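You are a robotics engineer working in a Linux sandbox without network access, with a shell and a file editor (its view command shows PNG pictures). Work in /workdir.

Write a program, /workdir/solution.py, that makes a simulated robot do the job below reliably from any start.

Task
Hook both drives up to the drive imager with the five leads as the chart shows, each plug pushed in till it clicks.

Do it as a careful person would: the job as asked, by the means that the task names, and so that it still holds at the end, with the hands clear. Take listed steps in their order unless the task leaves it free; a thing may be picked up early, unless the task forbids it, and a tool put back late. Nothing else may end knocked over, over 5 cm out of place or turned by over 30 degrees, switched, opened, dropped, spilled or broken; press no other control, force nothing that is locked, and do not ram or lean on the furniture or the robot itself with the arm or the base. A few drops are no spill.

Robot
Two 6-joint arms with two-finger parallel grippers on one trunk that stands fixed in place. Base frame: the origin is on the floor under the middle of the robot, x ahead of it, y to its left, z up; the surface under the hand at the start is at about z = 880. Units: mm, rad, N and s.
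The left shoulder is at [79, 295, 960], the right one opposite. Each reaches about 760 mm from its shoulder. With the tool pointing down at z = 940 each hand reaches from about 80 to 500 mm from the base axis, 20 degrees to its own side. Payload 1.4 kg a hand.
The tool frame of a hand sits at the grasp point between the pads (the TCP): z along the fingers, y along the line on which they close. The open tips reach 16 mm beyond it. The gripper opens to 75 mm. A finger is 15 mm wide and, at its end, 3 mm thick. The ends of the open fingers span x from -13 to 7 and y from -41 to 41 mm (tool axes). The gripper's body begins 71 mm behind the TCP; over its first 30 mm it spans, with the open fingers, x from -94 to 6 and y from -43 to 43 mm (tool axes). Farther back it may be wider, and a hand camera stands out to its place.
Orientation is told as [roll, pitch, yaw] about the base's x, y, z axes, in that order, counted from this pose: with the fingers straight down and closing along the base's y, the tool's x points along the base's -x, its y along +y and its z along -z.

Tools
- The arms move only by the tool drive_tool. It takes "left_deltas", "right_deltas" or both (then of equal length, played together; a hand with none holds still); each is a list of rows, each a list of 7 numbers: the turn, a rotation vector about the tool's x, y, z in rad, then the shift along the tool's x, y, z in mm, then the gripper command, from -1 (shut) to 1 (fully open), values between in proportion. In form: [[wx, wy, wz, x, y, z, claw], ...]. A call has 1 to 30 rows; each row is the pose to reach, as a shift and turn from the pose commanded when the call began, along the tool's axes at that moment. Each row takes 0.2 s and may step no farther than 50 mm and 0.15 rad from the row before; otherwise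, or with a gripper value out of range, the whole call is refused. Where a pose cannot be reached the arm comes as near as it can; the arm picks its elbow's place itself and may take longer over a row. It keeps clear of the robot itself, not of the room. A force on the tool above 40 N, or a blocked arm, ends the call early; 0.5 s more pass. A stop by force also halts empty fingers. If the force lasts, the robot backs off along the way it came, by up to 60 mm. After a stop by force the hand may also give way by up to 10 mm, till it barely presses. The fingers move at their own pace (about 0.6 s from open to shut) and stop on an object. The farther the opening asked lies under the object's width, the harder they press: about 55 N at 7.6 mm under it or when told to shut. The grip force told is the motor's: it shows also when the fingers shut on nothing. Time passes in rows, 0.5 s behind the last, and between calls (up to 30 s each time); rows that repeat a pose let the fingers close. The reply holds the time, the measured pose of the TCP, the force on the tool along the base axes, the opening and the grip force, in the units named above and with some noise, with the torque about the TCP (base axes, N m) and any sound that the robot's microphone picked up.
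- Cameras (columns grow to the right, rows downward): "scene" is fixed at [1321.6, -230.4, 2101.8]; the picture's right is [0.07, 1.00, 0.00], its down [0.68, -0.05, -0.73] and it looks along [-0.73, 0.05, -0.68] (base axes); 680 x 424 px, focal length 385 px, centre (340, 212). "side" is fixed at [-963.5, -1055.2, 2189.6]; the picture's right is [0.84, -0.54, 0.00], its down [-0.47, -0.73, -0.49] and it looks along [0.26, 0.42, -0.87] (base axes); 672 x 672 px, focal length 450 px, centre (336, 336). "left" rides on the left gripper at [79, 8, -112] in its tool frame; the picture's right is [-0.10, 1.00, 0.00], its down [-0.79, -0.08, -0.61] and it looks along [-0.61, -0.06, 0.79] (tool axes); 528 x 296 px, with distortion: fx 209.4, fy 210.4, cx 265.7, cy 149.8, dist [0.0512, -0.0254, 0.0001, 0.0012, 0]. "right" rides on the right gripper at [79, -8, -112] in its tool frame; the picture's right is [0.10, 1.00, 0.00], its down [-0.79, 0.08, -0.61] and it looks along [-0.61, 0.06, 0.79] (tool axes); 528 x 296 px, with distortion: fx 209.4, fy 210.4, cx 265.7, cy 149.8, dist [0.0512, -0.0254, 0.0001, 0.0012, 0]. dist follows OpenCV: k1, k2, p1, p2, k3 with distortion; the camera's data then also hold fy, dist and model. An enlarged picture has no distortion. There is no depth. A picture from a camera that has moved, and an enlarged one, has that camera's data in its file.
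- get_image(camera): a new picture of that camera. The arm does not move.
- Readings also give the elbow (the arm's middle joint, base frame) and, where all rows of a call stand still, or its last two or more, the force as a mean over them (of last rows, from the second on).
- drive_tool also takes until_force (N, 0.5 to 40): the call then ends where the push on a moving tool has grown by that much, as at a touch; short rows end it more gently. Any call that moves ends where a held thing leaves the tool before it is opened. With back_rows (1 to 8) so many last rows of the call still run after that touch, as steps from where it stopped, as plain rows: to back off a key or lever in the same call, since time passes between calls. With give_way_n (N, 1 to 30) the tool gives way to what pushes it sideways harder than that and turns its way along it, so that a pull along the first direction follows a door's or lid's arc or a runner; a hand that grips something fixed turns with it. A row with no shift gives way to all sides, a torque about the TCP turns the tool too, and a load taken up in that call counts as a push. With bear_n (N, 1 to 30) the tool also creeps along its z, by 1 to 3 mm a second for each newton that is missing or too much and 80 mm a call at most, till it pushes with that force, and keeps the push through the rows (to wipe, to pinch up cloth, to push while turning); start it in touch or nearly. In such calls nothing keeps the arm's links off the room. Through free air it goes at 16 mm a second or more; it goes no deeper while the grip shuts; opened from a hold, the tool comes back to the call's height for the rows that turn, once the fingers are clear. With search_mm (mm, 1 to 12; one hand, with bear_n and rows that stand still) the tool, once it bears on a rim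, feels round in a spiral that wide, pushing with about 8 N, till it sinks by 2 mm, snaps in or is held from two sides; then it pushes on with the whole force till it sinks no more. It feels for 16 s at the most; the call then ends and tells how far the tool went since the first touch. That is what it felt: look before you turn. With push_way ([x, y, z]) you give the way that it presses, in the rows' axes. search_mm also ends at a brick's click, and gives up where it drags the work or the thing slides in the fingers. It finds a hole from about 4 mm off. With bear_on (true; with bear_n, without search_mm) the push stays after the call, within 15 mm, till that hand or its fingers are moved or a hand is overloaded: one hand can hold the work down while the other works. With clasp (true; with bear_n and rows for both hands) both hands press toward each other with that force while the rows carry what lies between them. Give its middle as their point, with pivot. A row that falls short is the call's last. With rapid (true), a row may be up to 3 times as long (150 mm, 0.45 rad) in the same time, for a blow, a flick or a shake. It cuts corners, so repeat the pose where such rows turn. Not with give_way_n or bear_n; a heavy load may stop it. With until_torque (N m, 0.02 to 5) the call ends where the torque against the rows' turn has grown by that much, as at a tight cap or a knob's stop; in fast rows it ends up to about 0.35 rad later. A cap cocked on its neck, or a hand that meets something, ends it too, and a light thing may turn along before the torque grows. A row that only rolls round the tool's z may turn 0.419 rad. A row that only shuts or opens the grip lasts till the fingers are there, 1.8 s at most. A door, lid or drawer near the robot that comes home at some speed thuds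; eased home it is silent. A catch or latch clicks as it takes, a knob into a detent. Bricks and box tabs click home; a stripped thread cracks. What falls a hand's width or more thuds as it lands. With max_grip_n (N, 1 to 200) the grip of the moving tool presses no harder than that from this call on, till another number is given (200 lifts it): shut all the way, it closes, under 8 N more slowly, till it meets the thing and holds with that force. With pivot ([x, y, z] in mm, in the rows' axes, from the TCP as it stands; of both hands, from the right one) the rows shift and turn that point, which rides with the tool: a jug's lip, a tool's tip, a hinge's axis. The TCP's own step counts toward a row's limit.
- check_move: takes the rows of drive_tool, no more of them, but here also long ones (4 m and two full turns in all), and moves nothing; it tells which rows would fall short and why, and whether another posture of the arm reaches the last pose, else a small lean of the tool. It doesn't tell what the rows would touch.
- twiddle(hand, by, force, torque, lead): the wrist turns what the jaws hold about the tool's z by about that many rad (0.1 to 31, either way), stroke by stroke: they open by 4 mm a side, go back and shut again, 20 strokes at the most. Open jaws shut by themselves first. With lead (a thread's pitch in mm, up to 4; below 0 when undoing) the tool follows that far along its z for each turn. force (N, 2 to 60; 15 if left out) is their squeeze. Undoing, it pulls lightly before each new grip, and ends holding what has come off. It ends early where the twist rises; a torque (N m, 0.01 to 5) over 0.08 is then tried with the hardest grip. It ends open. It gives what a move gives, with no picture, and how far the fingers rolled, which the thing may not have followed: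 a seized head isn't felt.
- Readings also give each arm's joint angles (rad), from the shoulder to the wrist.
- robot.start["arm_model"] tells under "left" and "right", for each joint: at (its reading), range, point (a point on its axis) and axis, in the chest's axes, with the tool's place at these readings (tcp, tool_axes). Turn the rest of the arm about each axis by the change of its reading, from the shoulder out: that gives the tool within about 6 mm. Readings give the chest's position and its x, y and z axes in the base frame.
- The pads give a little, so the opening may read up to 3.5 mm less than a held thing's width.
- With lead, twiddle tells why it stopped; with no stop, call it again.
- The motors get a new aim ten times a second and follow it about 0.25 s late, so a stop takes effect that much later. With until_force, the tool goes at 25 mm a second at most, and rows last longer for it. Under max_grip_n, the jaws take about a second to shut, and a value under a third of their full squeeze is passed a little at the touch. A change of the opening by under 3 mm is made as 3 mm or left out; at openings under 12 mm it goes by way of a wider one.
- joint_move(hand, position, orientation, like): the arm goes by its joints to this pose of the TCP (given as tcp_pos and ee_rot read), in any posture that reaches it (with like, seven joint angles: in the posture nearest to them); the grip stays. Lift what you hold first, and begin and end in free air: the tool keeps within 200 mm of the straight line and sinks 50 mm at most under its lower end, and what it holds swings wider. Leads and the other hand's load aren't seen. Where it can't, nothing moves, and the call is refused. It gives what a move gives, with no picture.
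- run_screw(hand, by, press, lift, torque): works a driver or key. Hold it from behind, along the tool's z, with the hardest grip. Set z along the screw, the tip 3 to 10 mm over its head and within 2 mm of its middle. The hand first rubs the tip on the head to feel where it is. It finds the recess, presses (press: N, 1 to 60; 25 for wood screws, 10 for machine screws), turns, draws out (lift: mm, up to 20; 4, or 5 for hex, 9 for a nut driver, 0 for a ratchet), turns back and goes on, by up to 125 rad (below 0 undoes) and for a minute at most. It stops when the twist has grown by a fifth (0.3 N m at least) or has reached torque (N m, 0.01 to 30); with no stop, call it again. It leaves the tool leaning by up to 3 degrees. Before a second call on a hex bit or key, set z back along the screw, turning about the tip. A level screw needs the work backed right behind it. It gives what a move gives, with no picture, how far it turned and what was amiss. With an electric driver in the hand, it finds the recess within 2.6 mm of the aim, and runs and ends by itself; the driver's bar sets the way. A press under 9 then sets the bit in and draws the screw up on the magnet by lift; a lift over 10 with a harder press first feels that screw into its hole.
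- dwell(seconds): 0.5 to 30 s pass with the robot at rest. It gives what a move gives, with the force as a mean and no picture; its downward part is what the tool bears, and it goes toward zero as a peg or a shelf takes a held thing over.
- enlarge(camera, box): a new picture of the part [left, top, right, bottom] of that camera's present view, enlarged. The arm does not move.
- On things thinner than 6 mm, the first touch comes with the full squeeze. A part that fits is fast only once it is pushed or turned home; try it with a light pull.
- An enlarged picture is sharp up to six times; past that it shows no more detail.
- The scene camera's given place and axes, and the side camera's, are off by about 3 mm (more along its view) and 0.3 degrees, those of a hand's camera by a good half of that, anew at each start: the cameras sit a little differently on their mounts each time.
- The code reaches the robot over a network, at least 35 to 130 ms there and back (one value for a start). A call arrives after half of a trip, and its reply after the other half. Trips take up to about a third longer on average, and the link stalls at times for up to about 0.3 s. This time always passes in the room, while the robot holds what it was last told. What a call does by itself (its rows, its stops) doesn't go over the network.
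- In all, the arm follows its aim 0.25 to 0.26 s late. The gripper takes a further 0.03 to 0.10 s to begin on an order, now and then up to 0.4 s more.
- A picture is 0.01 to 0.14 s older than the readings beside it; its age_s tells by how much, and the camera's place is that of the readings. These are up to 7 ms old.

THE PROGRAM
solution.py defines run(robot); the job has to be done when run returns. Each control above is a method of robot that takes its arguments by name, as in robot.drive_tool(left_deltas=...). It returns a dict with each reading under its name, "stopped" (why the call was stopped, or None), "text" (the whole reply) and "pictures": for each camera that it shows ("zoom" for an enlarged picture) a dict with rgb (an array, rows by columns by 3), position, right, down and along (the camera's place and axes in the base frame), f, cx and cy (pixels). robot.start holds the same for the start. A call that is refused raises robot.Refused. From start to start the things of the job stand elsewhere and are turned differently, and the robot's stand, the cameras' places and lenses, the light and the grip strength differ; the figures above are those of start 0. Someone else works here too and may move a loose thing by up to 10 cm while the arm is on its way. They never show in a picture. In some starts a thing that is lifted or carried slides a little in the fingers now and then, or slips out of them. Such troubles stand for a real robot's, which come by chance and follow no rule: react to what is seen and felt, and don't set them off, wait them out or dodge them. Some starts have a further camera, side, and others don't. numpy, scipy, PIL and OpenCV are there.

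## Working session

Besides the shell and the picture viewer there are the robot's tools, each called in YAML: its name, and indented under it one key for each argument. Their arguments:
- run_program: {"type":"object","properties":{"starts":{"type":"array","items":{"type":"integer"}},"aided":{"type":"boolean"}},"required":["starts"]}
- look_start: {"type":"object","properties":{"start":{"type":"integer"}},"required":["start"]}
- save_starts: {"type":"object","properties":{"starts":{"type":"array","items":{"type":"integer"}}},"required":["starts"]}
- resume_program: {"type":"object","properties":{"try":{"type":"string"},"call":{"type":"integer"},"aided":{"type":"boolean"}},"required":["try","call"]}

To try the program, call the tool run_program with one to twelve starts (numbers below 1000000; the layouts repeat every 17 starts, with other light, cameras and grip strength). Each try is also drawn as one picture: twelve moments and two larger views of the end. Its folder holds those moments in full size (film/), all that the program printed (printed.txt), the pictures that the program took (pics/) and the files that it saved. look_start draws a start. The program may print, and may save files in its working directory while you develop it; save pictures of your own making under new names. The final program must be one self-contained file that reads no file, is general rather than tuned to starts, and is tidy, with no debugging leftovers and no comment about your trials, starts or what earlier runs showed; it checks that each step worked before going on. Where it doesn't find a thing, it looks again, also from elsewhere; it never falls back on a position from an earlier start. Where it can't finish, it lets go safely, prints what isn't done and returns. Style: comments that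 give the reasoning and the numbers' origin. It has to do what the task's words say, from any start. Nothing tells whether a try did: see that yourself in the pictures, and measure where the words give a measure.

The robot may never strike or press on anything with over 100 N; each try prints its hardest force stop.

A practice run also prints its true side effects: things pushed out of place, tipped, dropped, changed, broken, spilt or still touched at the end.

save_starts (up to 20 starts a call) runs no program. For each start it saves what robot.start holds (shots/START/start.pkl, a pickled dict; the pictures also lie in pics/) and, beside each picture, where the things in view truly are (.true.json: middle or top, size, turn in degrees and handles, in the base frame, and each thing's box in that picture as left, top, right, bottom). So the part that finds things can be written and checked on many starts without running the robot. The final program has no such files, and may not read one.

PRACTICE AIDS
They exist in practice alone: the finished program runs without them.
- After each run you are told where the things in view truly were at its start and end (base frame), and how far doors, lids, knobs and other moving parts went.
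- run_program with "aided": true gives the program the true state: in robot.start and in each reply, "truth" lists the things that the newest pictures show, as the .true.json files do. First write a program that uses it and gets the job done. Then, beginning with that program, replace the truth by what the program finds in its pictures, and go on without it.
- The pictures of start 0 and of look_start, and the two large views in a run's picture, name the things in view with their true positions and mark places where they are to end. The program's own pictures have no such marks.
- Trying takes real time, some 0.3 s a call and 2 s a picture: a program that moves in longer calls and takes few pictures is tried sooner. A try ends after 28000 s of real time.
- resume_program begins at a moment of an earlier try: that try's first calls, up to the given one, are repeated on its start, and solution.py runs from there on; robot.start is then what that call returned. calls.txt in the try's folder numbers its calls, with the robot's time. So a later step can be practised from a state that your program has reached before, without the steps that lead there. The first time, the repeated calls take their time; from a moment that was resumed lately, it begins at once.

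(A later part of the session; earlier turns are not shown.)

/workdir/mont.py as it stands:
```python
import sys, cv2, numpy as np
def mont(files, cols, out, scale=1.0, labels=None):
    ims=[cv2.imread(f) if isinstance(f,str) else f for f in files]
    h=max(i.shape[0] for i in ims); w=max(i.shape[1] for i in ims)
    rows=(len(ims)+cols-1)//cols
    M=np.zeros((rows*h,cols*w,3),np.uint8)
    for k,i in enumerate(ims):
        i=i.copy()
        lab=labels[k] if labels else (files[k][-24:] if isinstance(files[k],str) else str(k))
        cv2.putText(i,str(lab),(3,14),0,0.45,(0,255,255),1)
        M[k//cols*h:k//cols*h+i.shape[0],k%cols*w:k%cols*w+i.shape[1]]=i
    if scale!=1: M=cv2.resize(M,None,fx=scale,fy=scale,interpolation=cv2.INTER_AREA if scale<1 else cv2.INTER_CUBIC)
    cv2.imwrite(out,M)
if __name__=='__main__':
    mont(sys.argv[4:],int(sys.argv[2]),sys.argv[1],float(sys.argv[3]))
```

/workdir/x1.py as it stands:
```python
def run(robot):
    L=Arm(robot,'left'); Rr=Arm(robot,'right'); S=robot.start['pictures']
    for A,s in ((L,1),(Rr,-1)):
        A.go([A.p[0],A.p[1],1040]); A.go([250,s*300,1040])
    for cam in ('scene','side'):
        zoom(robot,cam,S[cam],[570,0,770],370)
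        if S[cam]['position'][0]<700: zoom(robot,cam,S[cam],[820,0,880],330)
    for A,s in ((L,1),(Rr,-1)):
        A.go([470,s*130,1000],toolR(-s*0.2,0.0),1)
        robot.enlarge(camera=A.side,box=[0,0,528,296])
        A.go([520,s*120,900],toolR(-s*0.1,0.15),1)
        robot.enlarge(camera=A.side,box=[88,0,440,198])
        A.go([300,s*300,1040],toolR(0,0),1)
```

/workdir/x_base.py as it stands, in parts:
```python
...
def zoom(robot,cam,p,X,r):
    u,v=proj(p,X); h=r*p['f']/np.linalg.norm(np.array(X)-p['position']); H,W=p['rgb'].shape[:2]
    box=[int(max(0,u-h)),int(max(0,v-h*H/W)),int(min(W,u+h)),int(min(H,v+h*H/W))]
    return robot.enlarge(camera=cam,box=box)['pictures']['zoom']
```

run_program:
  starts: [0,1,2,3,5,8]

```text
start 0: the program ran to its end; ended at 17 s after 17 calls; force stops 2, the hardest at 49 N; side effects: none; picture: runs/004_start0/film.png
truly, at the start (base frame, mm): red data lead middle [343.0, -98.0, 743.0]; red data plug middle [401.0, -21.0, 745.0], turned -54.0 degrees; red data plug middle [434.0, -66.0, 745.0], turned -54.0 degrees; yellow power lead middle [353.0, 335.0, 743.0]; yellow power plug middle [445.0, 365.0, 745.0], turned -89.0 degrees; yellow power plug middle [446.0, 309.0, 745.0], turned -89.0 degrees; green serial lead middle [287.0, 84.0, 743.0]; green serial plug middle [383.0, 95.0, 745.0], turned -100.0 degrees; green serial plug middle [373.0, 40.0, 745.0], turned -100.0 degrees; yellow power lead middle [618.0, -260.0, 743.0]; yellow power plug middle [686.0, -191.0, 745.0], turned -61.0 degrees; yellow power plug middle [713.0, -240.0, 745.0], turned -61.0 degrees; blue data lead middle [309.0, 179.0, 743.0]; blue data plug middle [401.0, 209.0, 745.0], turned -89.0 degrees; blue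 data plug middle [402.0, 153.0, 745.0], turned -89.0 degrees; laser printer cord middle [584.0, -566.0, 937.0]
truly, at the end (base frame, mm): red data lead middle [343.0, -98.0, 743.0]; red data plug middle [401.0, -21.0, 745.0], turned -54.0 degrees; red data plug middle [434.0, -66.0, 745.0], turned -54.0 degrees; yellow power lead middle [353.0, 335.0, 743.0]; yellow power plug middle [445.0, 365.0, 745.0], turned -89.0 degrees; yellow power plug middle [446.0, 309.0, 745.0], turned -89.0 degrees; green serial lead middle [287.0, 84.0, 743.0]; green serial plug middle [383.0, 95.0, 745.0], turned -100.0 degrees; green serial plug middle [373.0, 40.0, 745.0], turned -100.0 degrees; yellow power lead middle [618.0, -260.0, 743.0]; yellow power plug middle [686.0, -191.0, 745.0], turned -61.0 degrees; yellow power plug middle [713.0, -240.0, 745.0], turned -61.0 degrees; blue data lead middle [309.0, 179.0, 743.0]; blue data plug middle [401.0, 209.0, 745.0], turned -89.0 degrees; blue data plug middle [402.0, 153.0, 745.0], turned -89.0 degrees; laser printer plug middle [630.0, -483.0, 1000.0], turned 0.0 degrees
left go [ 323.5  227.5 1040. ] err [  1.4   0.1 -10. ] [-0.  -0.1  0. ] F [-2.1, 1.3, -1.0] w 75.0 None 1.2
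left go [ 250.  300. 1040.] err [  0.9   0.6 -10.7] [0.4 0.2 0.1] F [2.3, -1.1, 1.2] w 75.0 None 2.8
right go [ 288.7 -553.1 1040. ] err [  1.    0.8 -24.6] [-0.3 -0.3  0.2] F [2.4, -2.4, 2.2] w 75.0 None 3.5
right go [ 250. -300. 1040.] err [  21.1 -217.6   14.4] [-34.3  -4.9 -12.6] F [-1.2, 0.6, -1.9] w 71.2 stopped in row 8 (right hand): the force on the tool passed its limit at 49 N (the readings are from after the stop); the commanded pose is now the measured one 5.5
left go [ 470.  130. 1000.] err [-72.4  58.5   0.2] [ 0.1 -0.5  3.8] F [-1.3, 0.6, -0.4] w 75.0 None 7.9
left go [520. 120. 900.] err [-70.   60.3   3.4] [ 0.2 -0.4  3.6] F [-1.1, 0.5, 0.0] w 75.0 None 9.5
left go [ 300.  300. 1040.] err [-70.8  39.7  -9.1] [ 0.5 -0.7  3.5] F [0.6, -1.1, -1.6] w 75.0 None 12.4
right go [ 470. -130. 1000.] err [ -20.5 -359.4   87.2] [-47.6  -4.1  -8.9] F [-6.3, -11.1, 27.7] w 72.2 None 14.9
right go [ 520. -120.  900.] err [ -78.4 -376.6  200.3] [-53.7   8.7  -3.7] F [3.7, -1.5, 6.3] w 74.5 stopped in row 3 (right hand): the force on the tool passed its limit at 46 N (the readings are from after the stop); the commanded pose is now the measured one 16.1
right go [ 300. -300. 1040.] err [ 141.2 -196.6   58.9] [-52.2   2.4   4.5] F [-0.6, -0.5, 4.2] w 74.5 None 16.9

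start 1: the program ran to its end; ended at 20 s after 18 calls; force stops 0; side effects: none; picture: runs/004_start1/film.png
truly, at the start (base frame, mm): red data lead middle [283.0, -25.0, 743.0]; red data plug middle [379.0, -31.0, 745.0], turned -110.0 degrees; red data plug middle [359.0, -84.0, 745.0], turned -110.0 degrees; yellow power lead middle [358.0, 404.0, 743.0]; yellow power plug middle [449.0, 370.0, 745.0], turned -127.0 degrees; yellow power plug middle [415.0, 325.0, 745.0], turned -127.0 degrees; green serial lead middle [287.0, 68.0, 743.0]; green serial plug middle [379.0, 98.0, 745.0], turned -88.0 degrees; green serial plug middle [380.0, 42.0, 745.0], turned -88.0 degrees; yellow power lead middle [463.0, -304.0, 743.0]; yellow power plug middle [556.0, -278.0, 745.0], turned -91.0 degrees; yellow power plug middle [555.0, -334.0, 745.0], turned -91.0 degrees; blue data lead middle [286.0, 173.0, 743.0]; blue data plug middle [379.0, 197.0, 745.0], turned -92.0 degrees; blue data plug middle [377.0, 141.0, 745.0], turned -92.0 degrees
truly, at the end (base frame, mm): red data lead middle [283.0, -25.0, 743.0]; red data plug middle [379.0, -31.0, 745.0], turned -110.0 degrees; red data plug middle [359.0, -84.0, 745.0], turned -110.0 degrees; yellow power lead middle [358.0, 404.0, 743.0]; yellow power plug middle [449.0, 370.0, 745.0], turned -127.0 degrees; yellow power plug middle [415.0, 325.0, 745.0], turned -127.0 degrees; green serial lead middle [287.0, 68.0, 743.0]; green serial plug middle [379.0, 98.0, 745.0], turned -88.0 degrees; green serial plug middle [380.0, 42.0, 745.0], turned -88.0 degrees; yellow power lead middle [463.0, -304.0, 743.0]; yellow power plug middle [556.0, -278.0, 745.0], turned -91.0 degrees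; yellow power plug middle [555.0, -334.0, 745.0], turned -91.0 degrees; blue data lead middle [286.0, 173.0, 743.0]; blue data plug middle [379.0, 197.0, 745.0], turned -92.0 degrees; blue data plug middle [377.0, 141.0, 745.0], turned -92.0 degrees; plug-in power module middle [320.0, 623.0, 763.0], turned -90.0 degrees
left go [ 286.7  173.  1040. ] err [-0.8  0.9 -7.3] [-0.1 -0.3 -0. ] F [-1.8, -0.2, -1.2] w 75.0 None 0.8
left go [ 250.  300. 1040.] err [ 0.2  0.7 -7.8] [ 0.5 -0.2  0.1] F [1.0, -1.1, -0.5] w 75.0 None 2.6
right go [ 266.2  -57.7 1040. ] err [ -1.1  -0.9 -18.4] [ 0.1 -0.1  0.1] F [-1.6, -0.9, -0.8] w 75.0 None 3.8
right go [ 250. -300. 1040.] err [  0.9  -1.3 -19.4] [-0.5 -0.1 -0.1] F [1.3, 0.5, 0.6] w 75.0 None 6.4
left go [ 470.  130. 1000.] err [-80.1  63.2   6.7] [-0.3 -1.1  4.2] F [-1.3, 1.1, -0.1] w 75.0 None 8.7
left go [520. 120. 900.] err [-79.4  63.8   9.3] [-0.3 -0.5  4.1] F [0.4, -0.5, 0.8] w 75.0 None 10.4
left go [ 300.  300. 1040.] err [-74.5  36.   -9.3] [ 0.  -1.   3.6] F [-0.2, -1.0, -1.2] w 75.0 None 13.3
right go [ 470. -130. 1000.] err [-59.7 -44.6  -7.7] [ 0.4 -0.7 -3. ] F [-1.7, -0.7, -0.8] w 75.0 None 15.4
right go [ 520. -120.  900.] err [-59.7 -47.4  -6.3] [ 0.4 -0.7 -2.7] F [-0.3, -0.5, 0.3] w 75.0 None 17.1
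right go [ 300. -300. 1040.] err [-68.9 -37.1 -12.3] [ 0.2 -0.1 -2.9] F [0.1, 0.0, 0.4] w 75.0 None 20.2

start 2: the program ran to its end; ended at 20 s after 17 calls; force stops 0; side effects: none; picture: runs/004_start2/film.png
truly, at the start (base frame, mm): red data lead middle [400.0, -205.0, 743.0]; red data plug middle [495.0, -220.0, 745.0], turned -116.0 degrees; red data plug middle [471.0, -271.0, 745.0], turned -116.0 degrees; yellow power lead middle [520.0, 244.0, 743.0]; yellow power plug middle [601.0, 297.0, 745.0], turned -74.0 degrees; yellow power plug middle [616.0, 243.0, 745.0], turned -74.0 degrees; green serial lead middle [378.0, -95.0, 743.0]; green serial plug middle [460.0, -44.0, 745.0], turned -75.0 degrees; green serial plug middle [474.0, -99.0, 745.0], turned -75.0 degrees; yellow power lead middle [559.0, -458.0, 743.0]; yellow power plug middle [654.0, -437.0, 745.0], turned -94.0 degrees; yellow power plug middle [650.0, -493.0, 745.0], turned -94.0 degrees; blue data lead middle [358.0, 52.0, 743.0]; blue data plug middle [445.0, 94.0, 745.0], turned -81.0 degrees; blue data plug middle [454.0, 39.0, 745.0], turned -81.0 degrees; plug-in power module middle [370.0, 473.0, 763.0], turned -90.0 degrees
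truly, at the end (base frame, mm): red data lead middle [400.0, -205.0, 743.0]; red data plug middle [495.0, -220.0, 745.0], turned -116.0 degrees; red data plug middle [471.0, -271.0, 745.0], turned -116.0 degrees; yellow power lead middle [520.0, 244.0, 743.0]; yellow power plug middle [601.0, 297.0, 745.0], turned -74.0 degrees; yellow power plug middle [616.0, 243.0, 745.0], turned -74.0 degrees; green serial lead middle [378.0, -95.0, 743.0]; green serial plug middle [460.0, -44.0, 745.0], turned -75.0 degrees; green serial plug middle [474.0, -99.0, 745.0], turned -75.0 degrees; yellow power lead middle [559.0, -458.0, 743.0]; yellow power plug middle [654.0, -437.0, 745.0], turned -94.0 degrees; yellow power plug middle [650.0, -493.0, 745.0], turned -94.0 degrees; blue data lead middle [358.0, 52.0, 743.0]; blue data plug middle [445.0, 94.0, 745.0], turned -81.0 degrees; blue data plug middle [454.0, 39.0, 745.0], turned -81.0 degrees; plug-in power module middle [370.0, 473.0, 763.0], turned -90.0 degrees
left go [ 322.3   95.2 1040. ] err [  4.8  -1.6 -22.6] [-1.1 -1.7  0. ] F [-1.4, 1.2, -0.6] w 74.9 None 1.2
left go [ 250.  300. 1040.] err [ -3.    3.3 -22.1] [ 0.4  0.4 -0.1] F [1.0, -1.3, 1.0] w 74.9 None 3.6
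right go [ 332.  -211.9 1040. ] err [ -0.5   0.1 -13.7] [-0.  -0.1  0. ] F [-0.6, 0.0, -1.5] w 74.9 None 4.7
right go [ 250. -300. 1040.] err [ -0.6   1.  -14.6] [-0.1 -0.1 -0.1] F [2.7, -0.8, 0.6] w 74.9 None 6.5
left go [ 470.  130. 1000.] err [-39.4  38.6 -15.6] [-1.4 -3.5  2.7] F [-2.8, 0.5, -1.9] w 74.9 None 8.9
left go [520. 120. 900.] err [-52.5  42.4 -11.6] [-0.7 -0.9  2.3] F [0.2, -1.0, 0.8] w 74.9 None 10.5
left go [ 300.  300. 1040.] err [-59.4  33.8 -16.7] [-0.  -0.8  2.6] F [0.6, -0.5, -0.2] w 74.9 None 13.6
right go [ 470. -130. 1000.] err [-67.8 -50.   -3. ] [ 0.3 -0.2 -3.6] F [-1.6, -0.4, 0.4] w 74.9 None 15.7
right go [ 520. -120.  900.] err [-66.5 -51.3  -1.4] [ 0.4 -0.4 -3.3] F [3.9, 0.9, 0.3] w 74.9 None 17.4
right go [ 300. -300. 1040.] err [-74.9 -35.3 -10.7] [-0.  -0.6 -3.5] F [-0.5, 0.0, -0.3] w 74.9 None 20.2

start 3: the program ran to its end; ended at 19 s after 17 calls; force stops 0; side effects: none; picture: runs/004_start3/film.png
truly, at the start (base frame, mm): red data lead middle [364.0, -42.0, 743.0]; red data plug middle [460.0, -49.0, 745.0], turned -111.0 degrees; red data plug middle [439.0, -102.0, 745.0], turned -111.0 degrees; yellow power lead middle [639.0, 427.0, 743.0]; yellow power plug middle [735.0, 420.0, 745.0], turned -110.0 degrees; yellow power plug middle [716.0, 368.0, 745.0], turned -110.0 degrees; green serial lead middle [358.0, 73.0, 744.0]; green serial plug middle [455.0, 75.0, 746.0], turned -106.0 degrees; green serial plug middle [438.0, 21.0, 745.0], turned -105.0 degrees; yellow power lead middle [676.0, -359.0, 742.0]; yellow power plug middle [736.0, -283.0, 745.0], turned -55.0 degrees; yellow power plug middle [768.0, -329.0, 745.0], turned -55.0 degrees; blue data lead middle [388.0, 104.0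, 743.0]; blue data plug middle [447.0, 178.0, 745.0], turned -60.0 degrees; blue data plug middle [484.0, 132.0, 745.0], turned -57.0 degrees
truly, at the end (base frame, mm): red data lead middle [364.0, -42.0, 743.0]; red data plug middle [460.0, -49.0, 745.0], turned -111.0 degrees; red data plug middle [439.0, -102.0, 745.0], turned -111.0 degrees; yellow power lead middle [639.0, 427.0, 743.0]; yellow power plug middle [735.0, 420.0, 745.0], turned -110.0 degrees; yellow power plug middle [716.0, 368.0, 745.0], turned -110.0 degrees; green serial lead middle [358.0, 73.0, 744.0]; green serial plug middle [455.0, 75.0, 746.0], turned -106.0 degrees; green serial plug middle [438.0, 21.0, 745.0], turned -105.0 degrees; yellow power lead middle [676.0, -359.0, 742.0]; yellow power plug middle [736.0, -283.0, 745.0], turned -55.0 degrees; yellow power plug middle [768.0, -329.0, 745.0], turned -55.0 degrees; blue data lead middle [388.0, 104.0, 743.0]; blue data plug middle [447.0, 178.0, 745.0], turned -60.0 degrees; blue data plug middle [484.0, 132.0, 745.0], turned -57.0 degrees; plug-in power module middle [370.0, 623.0, 763.0], turned -90.0 degrees
left go [ 343.9  195.6 1040. ] err [  0.3   0.9 -16.5] [ 0.  -0.2  0.1] F [1.5, -1.0, -0.4] w 74.9 None 1.2
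left go [ 250.  300. 1040.] err [ -0.1  -0.1 -15.4] [ 0.3 -0.1 -0.1] F [0.1, -0.7, 0.6] w 74.9 None 3.0
right go [ 282.8 -432.5 1040. ] err [-0.5 -0.5 -4.2] [-0.1 -0.2 -0.1] F [-1.6, 0.1, -0.9] w 74.9 None 3.7
right go [ 250. -300. 1040.] err [ 1.8  1.1 -6.4] [ 0.3 -0.3  0.1] F [0.4, -0.3, 0.5] w 74.9 None 5.5
left go [ 470.  130. 1000.] err [-64.1  50.8  -3.6] [-0.3 -0.9  3.6] F [-1.2, 1.2, 0.1] w 74.9 None 7.9
left go [520. 120. 900.] err [-63.7  51.3  -3.1] [-0.3 -0.8  3. ] F [-0.5, -0.4, -0.5] w 74.9 None 9.5
left go [ 300.  300. 1040.] err [-73.4  38.8  -9.7] [ 0.1 -0.6  3.3] F [-0.1, -0.5, 0.4] w 74.9 None 12.5
right go [ 470. -130. 1000.] err [-88.3 -69.2  10.9] [-0.1 -1.  -4.6] F [-1.6, -1.4, -0.9] w 74.9 None 14.5
right go [ 520. -120.  900.] err [-87.4 -71.4  13.9] [-0.1 -0.9 -4.1] F [-0.5, -0.1, 0.7] w 74.9 None 16.1
right go [ 300. -300. 1040.] err [-73.2 -35.9  -7.4] [-0.4 -1.6 -3.8] F [1.2, 1.2, -0.3] w 74.9 None 18.7

start 5: the program ran to its end; ended at 20 s after 17 calls; force stops 0; side effects: none; picture: runs/004_start5/film.png
truly, at the start (base frame, mm): red data lead middle [304.0, -79.0, 743.0]; red data plug middle [400.0, -95.0, 745.0], turned -115.0 degrees; red data plug middle [375.0, -141.0, 745.0], turned -115.0 degrees; yellow power lead middle [401.0, 318.0, 743.0]; yellow power plug middle [475.0, 380.0, 745.0], turned -67.0 degrees; yellow power plug middle [497.0, 329.0, 745.0], turned -67.0 degrees; green serial lead middle [312.0, -8.0, 768.0]; green serial plug middle [392.0, 18.0, 746.0], turned -42.0 degrees; green serial plug middle [404.0, -30.0, 749.0], turned -15.0 degrees; yellow power lead middle [630.0, -330.0, 743.0]; yellow power plug middle [674.0, -238.0, 745.0], turned -70.0 degrees; yellow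 power plug middle [693.0, -291.0, 745.0], turned -70.0 degrees; blue data lead middle [336.0, 96.0, 743.0]; blue data plug middle [432.0, 105.0, 745.0], turned -101.0 degrees; blue data plug middle [421.0, 50.0, 745.0], turned -101.0 degrees; plug-in power module middle [320.0, 523.0, 763.0], turned -90.0 degrees
truly, at the end (base frame, mm): red data lead middle [304.0, -79.0, 743.0]; red data plug middle [400.0, -95.0, 745.0], turned -115.0 degrees; red data plug middle [375.0, -141.0, 745.0], turned -115.0 degrees; yellow power lead middle [401.0, 318.0, 743.0]; yellow power plug middle [475.0, 380.0, 745.0], turned -67.0 degrees; yellow power plug middle [497.0, 329.0, 745.0], turned -67.0 degrees; green serial lead middle [312.0, -8.0, 768.0]; green serial plug middle [392.0, 18.0, 746.0], turned -42.0 degrees; green serial plug middle [404.0, -30.0, 749.0], turned -15.0 degrees; yellow power lead middle [630.0, -330.0, 743.0]; yellow power plug middle [674.0, -238.0, 745.0], turned -70.0 degrees; yellow power plug middle [693.0, -291.0, 745.0], turned -70.0 degrees; blue data lead middle [336.0, 96.0, 743.0]; blue data plug middle [432.0, 105.0, 745.0], turned -101.0 degrees; blue data plug middle [421.0, 50.0, 745.0], turned -101.0 degrees; plug-in power module middle [320.0, 523.0, 763.0], turned -90.0 degrees
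left go [ 272.9  443.9 1040. ] err [-1.2 -0.1 -5. ] [ 0.1 -0.1 -0.1] F [-1.1, -0.8, -1.2] w 75.0 None 0.9
left go [ 250.  300. 1040.] err [ 2.9 10.2 -6.8] [-0.2 -0.3 -0.1] F [0.6, 0.6, 0.3] w 75.0 None 2.5
right go [ 300.7 -143.1 1040. ] err [ -0.4  -0.6 -11.4] [ 0.1 -0.1 -0. ] F [-0.8, -0.4, -0.7] w 75.0 None 3.7
right go [ 250. -300. 1040.] err [  0.4  -1.2 -11.4] [-0.6 -0.2 -0.1] F [0.8, 0.2, -0.5] w 75.0 None 5.7
left go [ 470.  130. 1000.] err [-72.   67.9   4.1] [ 0.2 -1.1  4.1] F [-3.8, 1.5, -1.4] w 75.0 None 8.2
left go [520. 120. 900.] err [-69.1  68.2   7.3] [ 0.2 -1.   3.6] F [0.2, 0.6, 0.8] w 75.0 None 9.9
left go [ 300.  300. 1040.] err [-66.6  44.7  -5.3] [ 0.5 -1.6  3. ] F [0.0, -0.4, 0.4] w 75.0 None 12.9
right go [ 470. -130. 1000.] err [-67.  -53.5  -1.8] [ 0.6 -0.6 -3.7] F [-1.3, -0.8, -0.5] w 75.0 None 15.1
right go [ 520. -120.  900.] err [-66.1 -53.2   0.4] [ 0.4 -0.7 -3.1] F [0.1, 0.2, -0.1] w 75.0 None 16.8
right go [ 300. -300. 1040.] err [-71.5 -37.9  -9.4] [ 0.2 -0.9 -3.4] F [1.9, 1.2, 0.4] w 75.0 None 19.8

start 8: the program ran to its end; ended at 19 s after 17 calls; force stops 2, the hardest at 45 N; side effects: none; picture: runs/004_start8/film.png
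truly, at the start (base frame, mm): red data lead middle [285.0, -96.0, 743.0]; red data plug middle [380.0, -84.0, 745.0], turned -100.0 degrees; red data plug middle [371.0, -139.0, 745.0], turned -100.0 degrees; yellow power lead middle [393.0, 377.0, 743.0]; yellow power plug middle [465.0, 442.0, 745.0], turned -65.0 degrees; yellow power plug middle [489.0, 391.0, 745.0], turned -65.0 degrees; green serial lead middle [309.0, 32.0, 743.0]; green serial plug middle [403.0, 49.0, 745.0], turned -96.0 degrees; green serial plug middle [397.0, -6.0, 745.0], turned -96.0 degrees; yellow power lead middle [495.0, -385.0, 743.0]; yellow power plug middle [565.0, -318.0, 745.0], turned -63.0 degrees; yellow power plug middle [590.0, -367.0, 745.0], turned -63.0 degrees; blue data lead middle [297.0, 144.0, 743.0]; blue data plug middle [392.0, 158.0, 745.0], turned -99.0 degrees; blue data plug middle [384.0, 103.0, 745.0], turned -99.0 degrees; laser printer cord middle [584.0, -616.0, 937.0]
truly, at the end (base frame, mm): red data lead middle [285.0, -96.0, 743.0]; red data plug middle [380.0, -84.0, 745.0], turned -100.0 degrees; red data plug middle [371.0, -139.0, 745.0], turned -100.0 degrees; yellow power lead middle [393.0, 377.0, 743.0]; yellow power plug middle [465.0, 442.0, 745.0], turned -65.0 degrees; yellow power plug middle [489.0, 391.0, 745.0], turned -65.0 degrees; green serial lead middle [309.0, 32.0, 743.0]; green serial plug middle [403.0, 49.0, 745.0], turned -96.0 degrees; green serial plug middle [397.0, -6.0, 745.0], turned -96.0 degrees; yellow power lead middle [495.0, -385.0, 743.0]; yellow power plug middle [565.0, -318.0, 745.0], turned -63.0 degrees; yellow power plug middle [590.0, -367.0, 745.0], turned -63.0 degrees; blue data lead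 middle [297.0, 144.0, 743.0]; blue data plug middle [392.0, 158.0, 745.0], turned -99.0 degrees; blue data plug middle [384.0, 103.0, 745.0], turned -99.0 degrees; laser printer cord middle [584.0, -616.0, 937.0]
left go [ 292.7  161.7 1040. ] err [ 3.8 -1.7 -7.3] [-0.6 -1.1 -0. ] F [-1.9, 0.9, -1.3] w 75.0 None 0.9
left go [ 250.  300. 1040.] err [ 0.1 -0.1 -9.3] [ 0.4  0.4 -0.1] F [-0.3, 0.9, 0.4] w 75.0 None 2.8
right go [ 257.7 -577.1 1040. ] err [ -0.6   1.  -20. ] [-0.2 -0.1 -0.1] F [-1.6, 1.3, -1.2] w 75.0 None 4.0
right go [ 250. -300. 1040.] err [  -1.4 -270.    16.2] [-33.6  -3.8 -16.7] F [2.0, -0.6, 1.0] w 72.0 stopped in row 7 (right hand): the force on the tool passed its limit at 43 N (the readings are from after the stop); the commanded pose is now the measured one 5.9
left go [ 470.  130. 1000.] err [-67.4  53.9  -1.2] [-0.6 -2.4  3.9] F [-2.6, 1.0, -1.6] w 75.0 None 8.4
left go [520. 120. 900.] err [-76.8  58.9   0.3] [ 0.2 -0.   3.5] F [-1.1, 1.0, -0.6] w 75.0 None 10.3
left go [ 300.  300. 1040.] err [-69.7  33.   -9.5] [ 0.5 -0.6  3.3] F [-0.6, -0.4, 1.3] w 75.0 None 13.3
right go [ 470. -130. 1000.] err [  -2.  -424.2   87.3] [-51.5 -10.2 -16.3] F [-20.5, -2.8, 21.4] w 72.9 None 15.9
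right go [ 520. -120.  900.] err [ -54.2 -438.   197.9] [-54.3   2.2 -11. ] F [-5.1, 1.1, -1.1] w 74.8 stopped in row 4 (right hand): the force on the tool passed its limit at 45 N (the readings are from after the stop); the commanded pose is now the measured one 17.5
right go [ 300. -300. 1040.] err [  98.9 -243.1  102.8] [-51.6  -3.7  -5.8] F [6.0, -0.4, 2.7] w 74.8 None 19.2
```

```bash
cd /workdir; ls runs/004_start1/pics | grep png | tr '\n' ' '; python3 mont.py v/a.png 3 0.9 runs/004_start0/film/0[2-4]* ; python3 - <<'E'
import sys; sys.path.insert(0,'/workdir')
from mont import mont
import glob
fs=[]
for s in (1,3,5,8):
    z=sorted(glob.glob(f'/workdir/runs/004_start{s}/pics/*zoom.png')); fs+=[z[1]]
mont(fs,2,'/workdir/v/b.png')
E
```

```text
000_left.png 000_right.png 000_scene.png 000_side.png 006_zoom.png 007_zoom.png 008_zoom.png 009_zoom.png 011_zoom.png 013_zoom.png 017_zoom.png 019_zoom.png 
```

View /workdir/v/a.png

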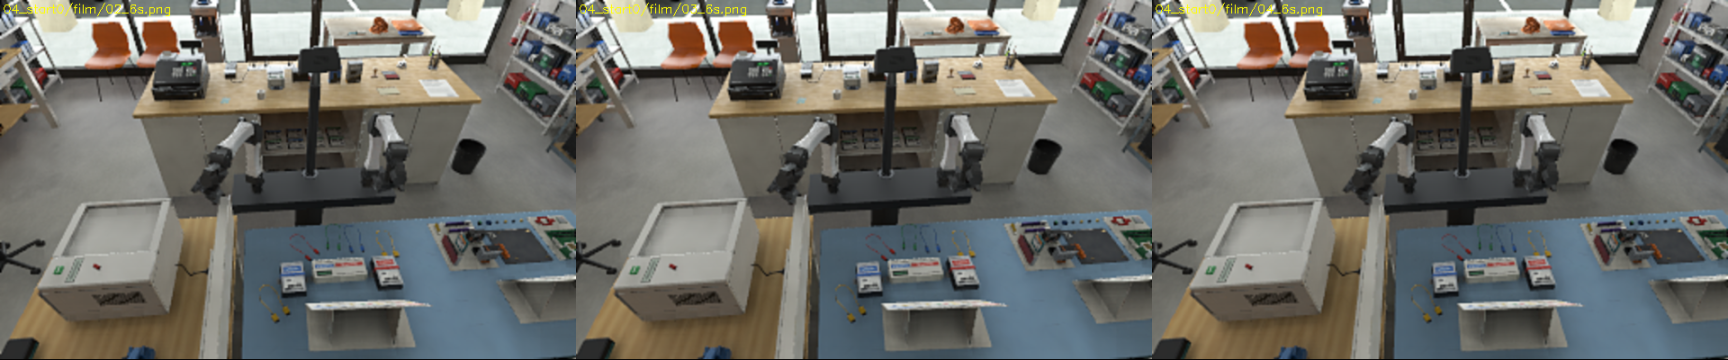

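View /workdir/v/b.png

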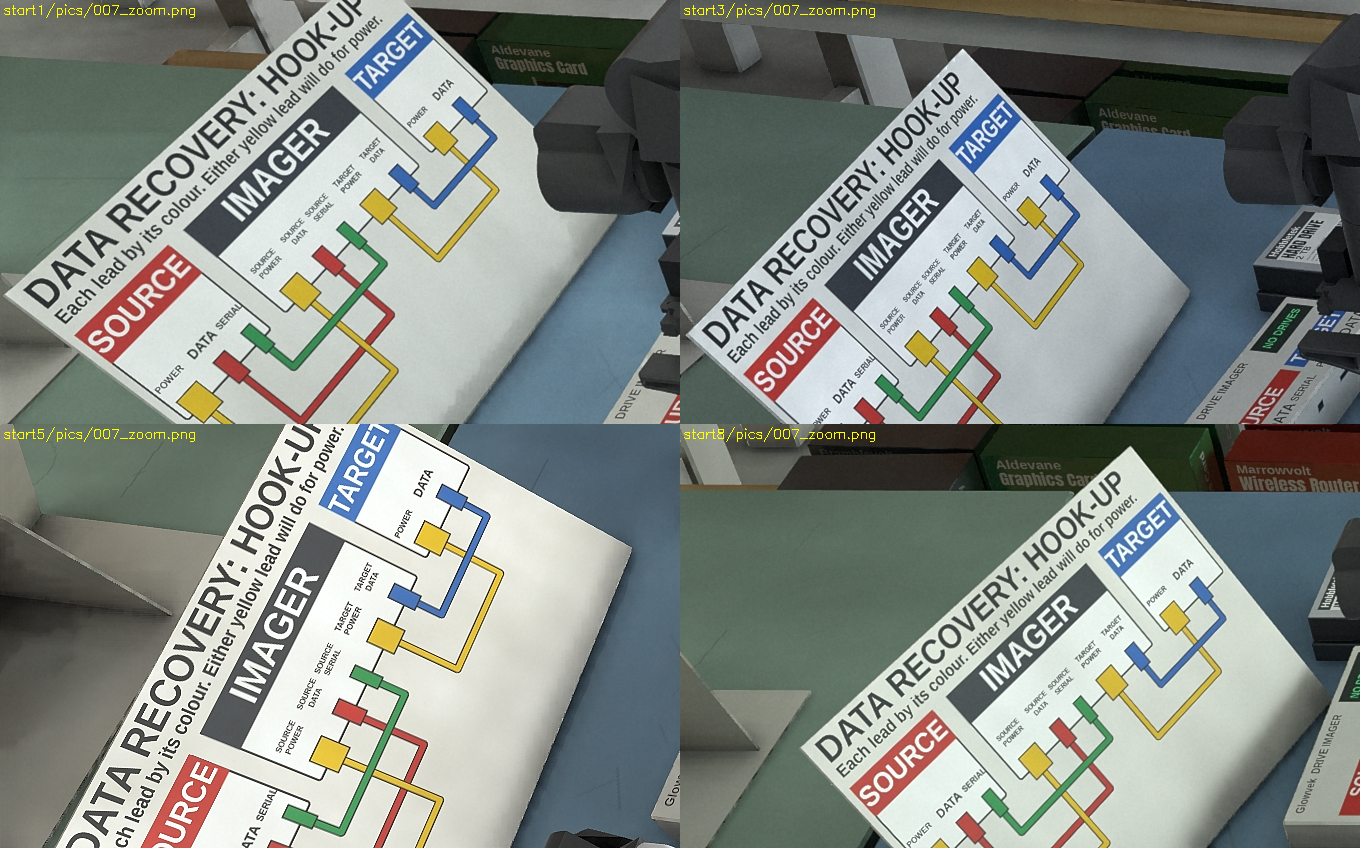

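```bash
cd /workdir; cat > dev.py <<'E'
import json, cv2, numpy as np, glob, pickle, os, sys
from mont import mont
def load(f):
    j=json.load(open(f[:-4]+'.json'))
    p={k:(np.array(v) if isinstance(v,list) else v) for k,v in j.items()}
    p['rgb']=cv2.imread(f)[:,:,::-1].copy(); return p
def projn(p,X):
    d=np.asarray(X,float)-p['position']; z=d@p['along']
    x,y=d@p['right']/z,d@p['down']/z
    if 'dist' in p:
        k1,k2,p1,p2,k3=p['dist']; r=x*x+y*y; s=1+k1*r+k2*r*r
        x,y=x*s+2*p1*x*y+p2*(r+2*x*x),y*s+p1*(r+2*y*y)+2*p2*x*y
    return np.stack([p['cx']+p['f']*x,p['cy']+p.get('fy',p['f'])*y],-1)
def rectify(p,o,ex,ey,nx,ny,res):
    u,v=np.meshgrid(np.arange(int(nx/res))*res,np.arange(int(ny/res))*res)
    X=np.array(o,float)+u[...,None]*np.array(ex,float)+v[...,None]*np.array(ey,float)
    m=projn(p,X).astype(np.float32)
    return cv2.remap(p['rgb'],m[...,0]-0.5,m[...,1]-0.5,cv2.INTER_CUBIC)[:,:,::-1].copy()
def grid(im,res,step,x0=0,y0=0,sx=1,sy=1):
    im=im.copy(); ov=im.copy()
    for k in range(0,int(im.shape[1]*res),step):
        cv2.line(ov,(int(k/res),0),(int(k/res),im.shape[0]),(0,255,255),1); cv2.putText(im,str(x0+sx*k),(int(k/res)+2,im.shape[0]-4),0,0.35,(0,255,255),1)
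    for k in range(0,int(im.shape[0]*res),step):
        cv2.line(ov,(0,int(k/res)),(im.shape[1],int(k/res)),(0,255,255),1); cv2.putText(im,str(y0+sy*k),(2,int(k/res)-2),0,0.35,(0,255,255),1)
    return cv2.addWeighted(im,0.75,ov,0.25,0)
E
python3 - <<'E'
from dev import *
ims=[];lab=[]
for s in (0,8):
  for c in ('scene','side'):
    p=load(f'shots/{s}/pics/000_{c}.png'); print(s,c,p['position'])
    for z in (1040,1080):
        ims.append(grid(rectify(p,[900,-200,z],[0,-1,0],[-1,0,0],500,900,2),2,100,-200,900,-1,-1)); lab.append(f'{s} {c} {z}')
mont(ims,8,'v/a.png',labels=lab)
ims=[]
for s in (2,5):
  for f in sorted(glob.glob(f'runs/004_start{s}/pics/*zoom.png'))[:4]:
    p=load(f); 
    if p['along'][2]<-0.75 and p['position'][2]>1500: print(f,p['position'],p['f']); ims.append(grid(rectify(p,[750,300,782],[0,-1,0],[-1,0,0],700,300,0.5),0.5,50,300,750,-1,-1))
mont(ims[:2],1,'v/b.png')
E
```

```text
0 scene [1321.6 -230.4 2101.8]
0 side [ -963.5 -1055.2  2189.6]
8 scene [-157.9 1664.4 2262.2]
8 side [1260.   210.1 2044.5]
runs/004_start2/pics/008_zoom.png [ 855.7 -318.8 2130. ] 1294.0
runs/004_start5/pics/006_zoom.png [-320.7  602.5 2294. ] 1712.5
runs/004_start5/pics/007_zoom.png [-320.7  602.5 2294. ] 1968.1
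runs/004_start5/pics/008_zoom.png [ 761.9 -294.1 2225.3] 1357.9
```

View /workdir/v/a.png

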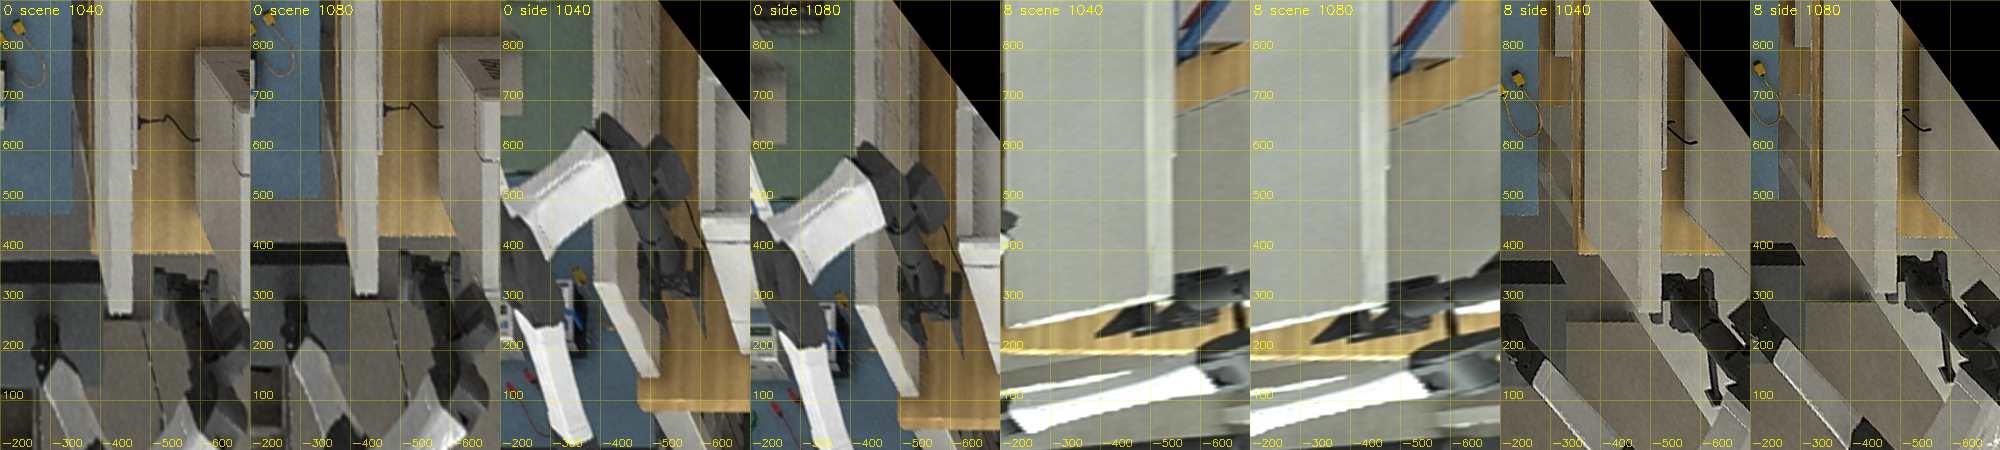

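View /workdir/v/b.png

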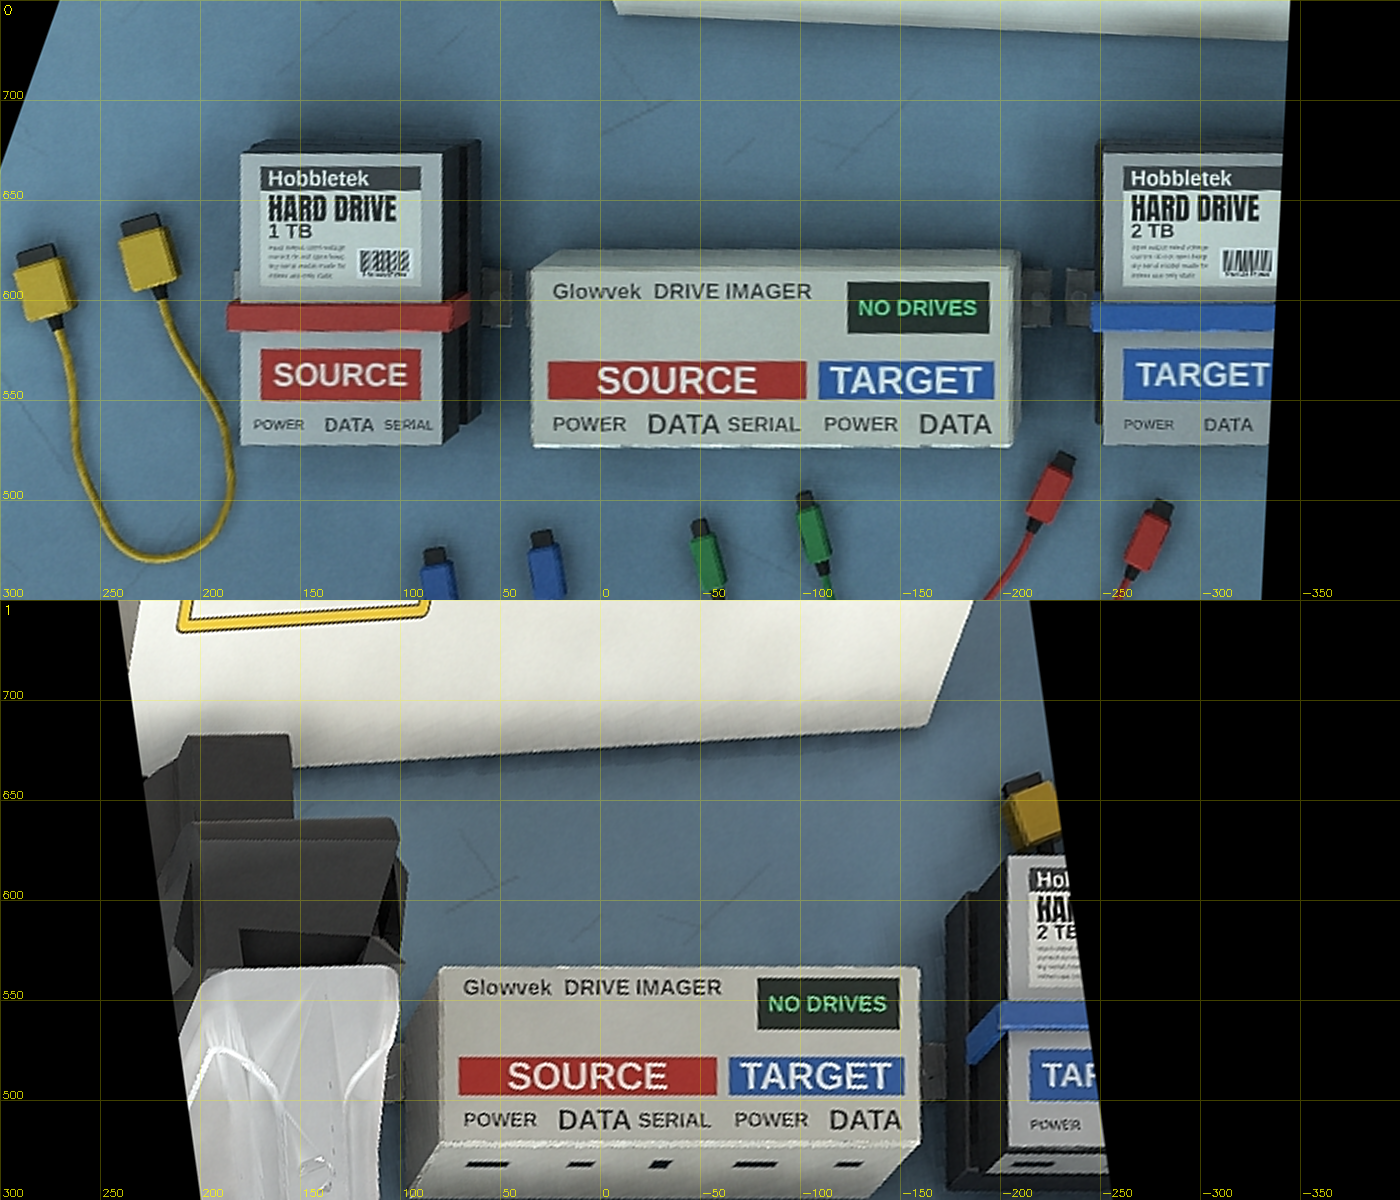

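```bash
cd /workdir; cat > x_base.py <<'E'
import numpy as np, cv2, json, pickle, builtins
from scipy.spatial.transform import Rotation as Rot
R0=np.diag([-1.,1,-1])
LOG=[]
def log(*a):
    with open('log.txt','a') as f: builtins.print(*a,file=f)
def rpy2R(r): return Rot.from_euler('xyz',r).as_matrix()@R0
def toolR(yaw,tilt,roll=0): return Rot.from_euler('ZYX',[yaw,-tilt,roll]).as_matrix()@R0
def proj(p,X):
    d=np.array(X,float)-p['position']
    return p['cx']+p['f']*(d@p['right'])/(d@p['along']), p['cy']+p['f']*(d@p['down'])/(d@p['along'])
def ik(side,p,R):
    s=1 if side=='left' else -1
    W=p-166.6*R[:,2]-43.6*R[:,0]-np.array([60,300*s,960])
    psi=np.arctan2(W[1],W[0])
    Q=Rot.from_euler('z',-psi).as_matrix()@R@R0
    pitch,lean,roll=Rot.from_matrix(Q).as_euler('YXZ')
    r=np.hypot(W[0],W[1])-20+74*np.sin(pitch); z=W[2]+74*np.cos(pitch)
    D=np.hypot(r,z); c=(D*D-264**2-252.3**2)/(2*264*252.3)
    e=np.arccos(np.clip(c,-1,1))
    q1=np.arctan2(r,z)-np.arctan2(252.3*np.sin(e),264+252.3*np.cos(e))
    q=np.array([-s*psi,q1,e+0.24,np.pi+pitch-q1-e-0.24,np.pi/2+s*lean,s*roll])
    return q,D
class Rec:
    def __init__(s,robot): s.robot=robot; s.start=robot.start; s.Refused=robot.Refused; s.n=0
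    def __getattr__(s,name):
        def f(**kw):
            r=getattr(s.robot,name)(**kw); s.n+=1
            with open('rec.jsonl','a') as fh:
                fh.write(json.dumps({'n':s.n,'call':name,'kw':kw,'r':{k:v for k,v in r.items() if k not in('pictures','text')},'text':r['text'][:300]},default=lambda o:o.tolist())+'\n')
            return r
        return f
class Arm:
    def __init__(s,robot,side):
        s.robot=robot; s.side=side; s.r=robot.start; s.s=1 if side=='left' else -1
        s.p,s.R=s.meas(); s.g=s.r[side+'_width']/37.5-1
    def meas(s): return np.array(s.r[s.side+'_tcp_pos']),rpy2R(s.r[s.side+'_ee_rot'])
    def go(s,p=None,R=None,g=None,step=35,rstep=0.12,hold=1,**kw):
        p=s.p if p is None else np.array(p,float); R=s.R if R is None else R; g=s.g if g is None else g
        q,D=ik(s.side,p,R)
        if D>508 or abs(q[3])>1.52: log('UNREACHABLE',p,q,D); return None
        d=s.R.T@(p-s.p); w=Rot.from_matrix(s.R.T@R).as_rotvec()
        n=int(max(1,np.ceil(np.linalg.norm(d)/step),np.ceil(np.linalg.norm(w)/rstep)))
        rows=[[*(w*k/n),*(d*k/n),g] for k in range(1,n+1)]; rows+=rows[-1:]*hold
        s.r=s.robot.drive_tool(**{s.side+'_deltas':[[float(x) for x in r] for r in rows]},**kw)
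        s.p,s.R,s.g=p,R,g
        mp,mR=s.meas()
        if s.r['stopped']: s.p,s.R=mp,mR
        log(s.side,'go',np.round(p,1),'err',np.round(mp-p,1),np.round(np.degrees(Rot.from_matrix(mR@R.T).as_rotvec()),1),'F',s.r[s.side+'_wrist_force'],'w',s.r[s.side+'_width'],s.r['stopped'],s.r['clock'],'dq',np.round(np.delete(s.r[s.side+'_joint angles'],2)-q,3))
        return s.r
    def home(s):
        b=np.array([60,300*s.s]); d=s.p[:2]-b; u=d/np.linalg.norm(d); yaw=np.arctan2(u[1],u[0])
        if s.s*s.p[1]>330:
            s.go([*(b+u*170),1010],toolR(0,0.1)); s.go([*(b+u*190),1130],toolR(yaw,0.6)); s.go([260,300*s.s,1130],toolR(0,0.6))
        s.go([280,280*s.s,1000],toolR(0,0.3))
    def look(s,box=(0,0,528,296)): return s.robot.enlarge(camera=s.side,box=[int(b) for b in box])['pictures']['zoom']
def zoom(robot,cam,p,X,r):
    u,v=proj(p,X); h=r*p['f']/np.linalg.norm(np.array(X)-p['position']); H,W=p['rgb'].shape[:2]
    box=[int(max(0,u-h)),int(max(0,v-h*H/W)),int(min(W,u+h)),int(min(H,v+h*H/W))]
    return robot.enlarge(camera=cam,box=box)['pictures']['zoom']
E
cat > x1.py <<'E'
def run(robot):
    robot=Rec(robot)
    L=Arm(robot,'left'); Rr=Arm(robot,'right'); S=robot.start['pictures']
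    L.home(); Rr.home()
    for A,ys in ((L,(200,130,30,-50)),(Rr,(-60,-140,-220,-300))):
        for y in ys:
            for x,z,t,yaw in ((540,880,0.8,0),(500,850,0.6,0.25),(560,910,0.6,-0.25)):
                if A.go([x,y,z],toolR(yaw,t),1): A.look((132,0,396,148))
        A.go([300,A.s*280,1000],toolR(0,0.3),1)
    L.go([460,100,810],toolR(0,0.45),-0.6)
    for ax in (1,2,0):
        for k in [1]*6+[-1]*10+[1]*4:
            L.go(L.p+np.eye(3)[ax]*0.5*k)
E
cat x_base.py x1.py > solution.py
```

```text
(no output)
```

run_program:
  starts: [2]

```text
start 2: the program ran to its end; ended at 108 s after 111 calls; force stops 0; side effects: none; picture: runs/005_start2/film.png
truly, at the start (base frame, mm): red data lead middle [400.0, -205.0, 743.0]; red data plug middle [495.0, -220.0, 745.0], turned -116.0 degrees; red data plug middle [471.0, -271.0, 745.0], turned -116.0 degrees; yellow power lead middle [520.0, 244.0, 743.0]; yellow power plug middle [601.0, 297.0, 745.0], turned -74.0 degrees; yellow power plug middle [616.0, 243.0, 745.0], turned -74.0 degrees; green serial lead middle [378.0, -95.0, 743.0]; green serial plug middle [460.0, -44.0, 745.0], turned -75.0 degrees; green serial plug middle [474.0, -99.0, 745.0], turned -75.0 degrees; yellow power lead middle [559.0, -458.0, 743.0]; yellow power plug middle [654.0, -437.0, 745.0], turned -94.0 degrees; yellow power plug middle [650.0, -493.0, 745.0], turned -94.0 degrees; blue data lead middle [358.0, 52.0, 743.0]; blue data plug middle [445.0, 94.0, 745.0], turned -81.0 degrees; blue data plug middle [454.0, 39.0, 745.0], turned -81.0 degrees; plug-in power module middle [370.0, 473.0, 763.0], turned -90.0 degrees
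truly, at the end (base frame, mm): red data lead middle [400.0, -205.0, 743.0]; red data plug middle [495.0, -220.0, 745.0], turned -116.0 degrees; red data plug middle [471.0, -271.0, 745.0], turned -116.0 degrees; yellow power lead middle [520.0, 244.0, 743.0]; yellow power plug middle [601.0, 297.0, 745.0], turned -74.0 degrees; yellow power plug middle [616.0, 243.0, 745.0], turned -74.0 degrees; green serial lead middle [378.0, -95.0, 743.0]; green serial plug middle [460.0, -44.0, 745.0], turned -75.0 degrees; green serial plug middle [474.0, -99.0, 745.0], turned -75.0 degrees; yellow power lead middle [559.0, -458.0, 743.0]; yellow power plug middle [654.0, -437.0, 745.0], turned -94.0 degrees; yellow power plug middle [650.0, -493.0, 745.0], turned -94.0 degrees; blue data lead middle [358.0, 52.0, 743.0]; blue data plug middle [445.0, 94.0, 745.0], turned -81.0 degrees; blue data plug middle [454.0, 39.0, 745.0], turned -81.0 degrees; slim graphics card middle [515.0, 470.0, 783.0], turned -90.0 degrees
```

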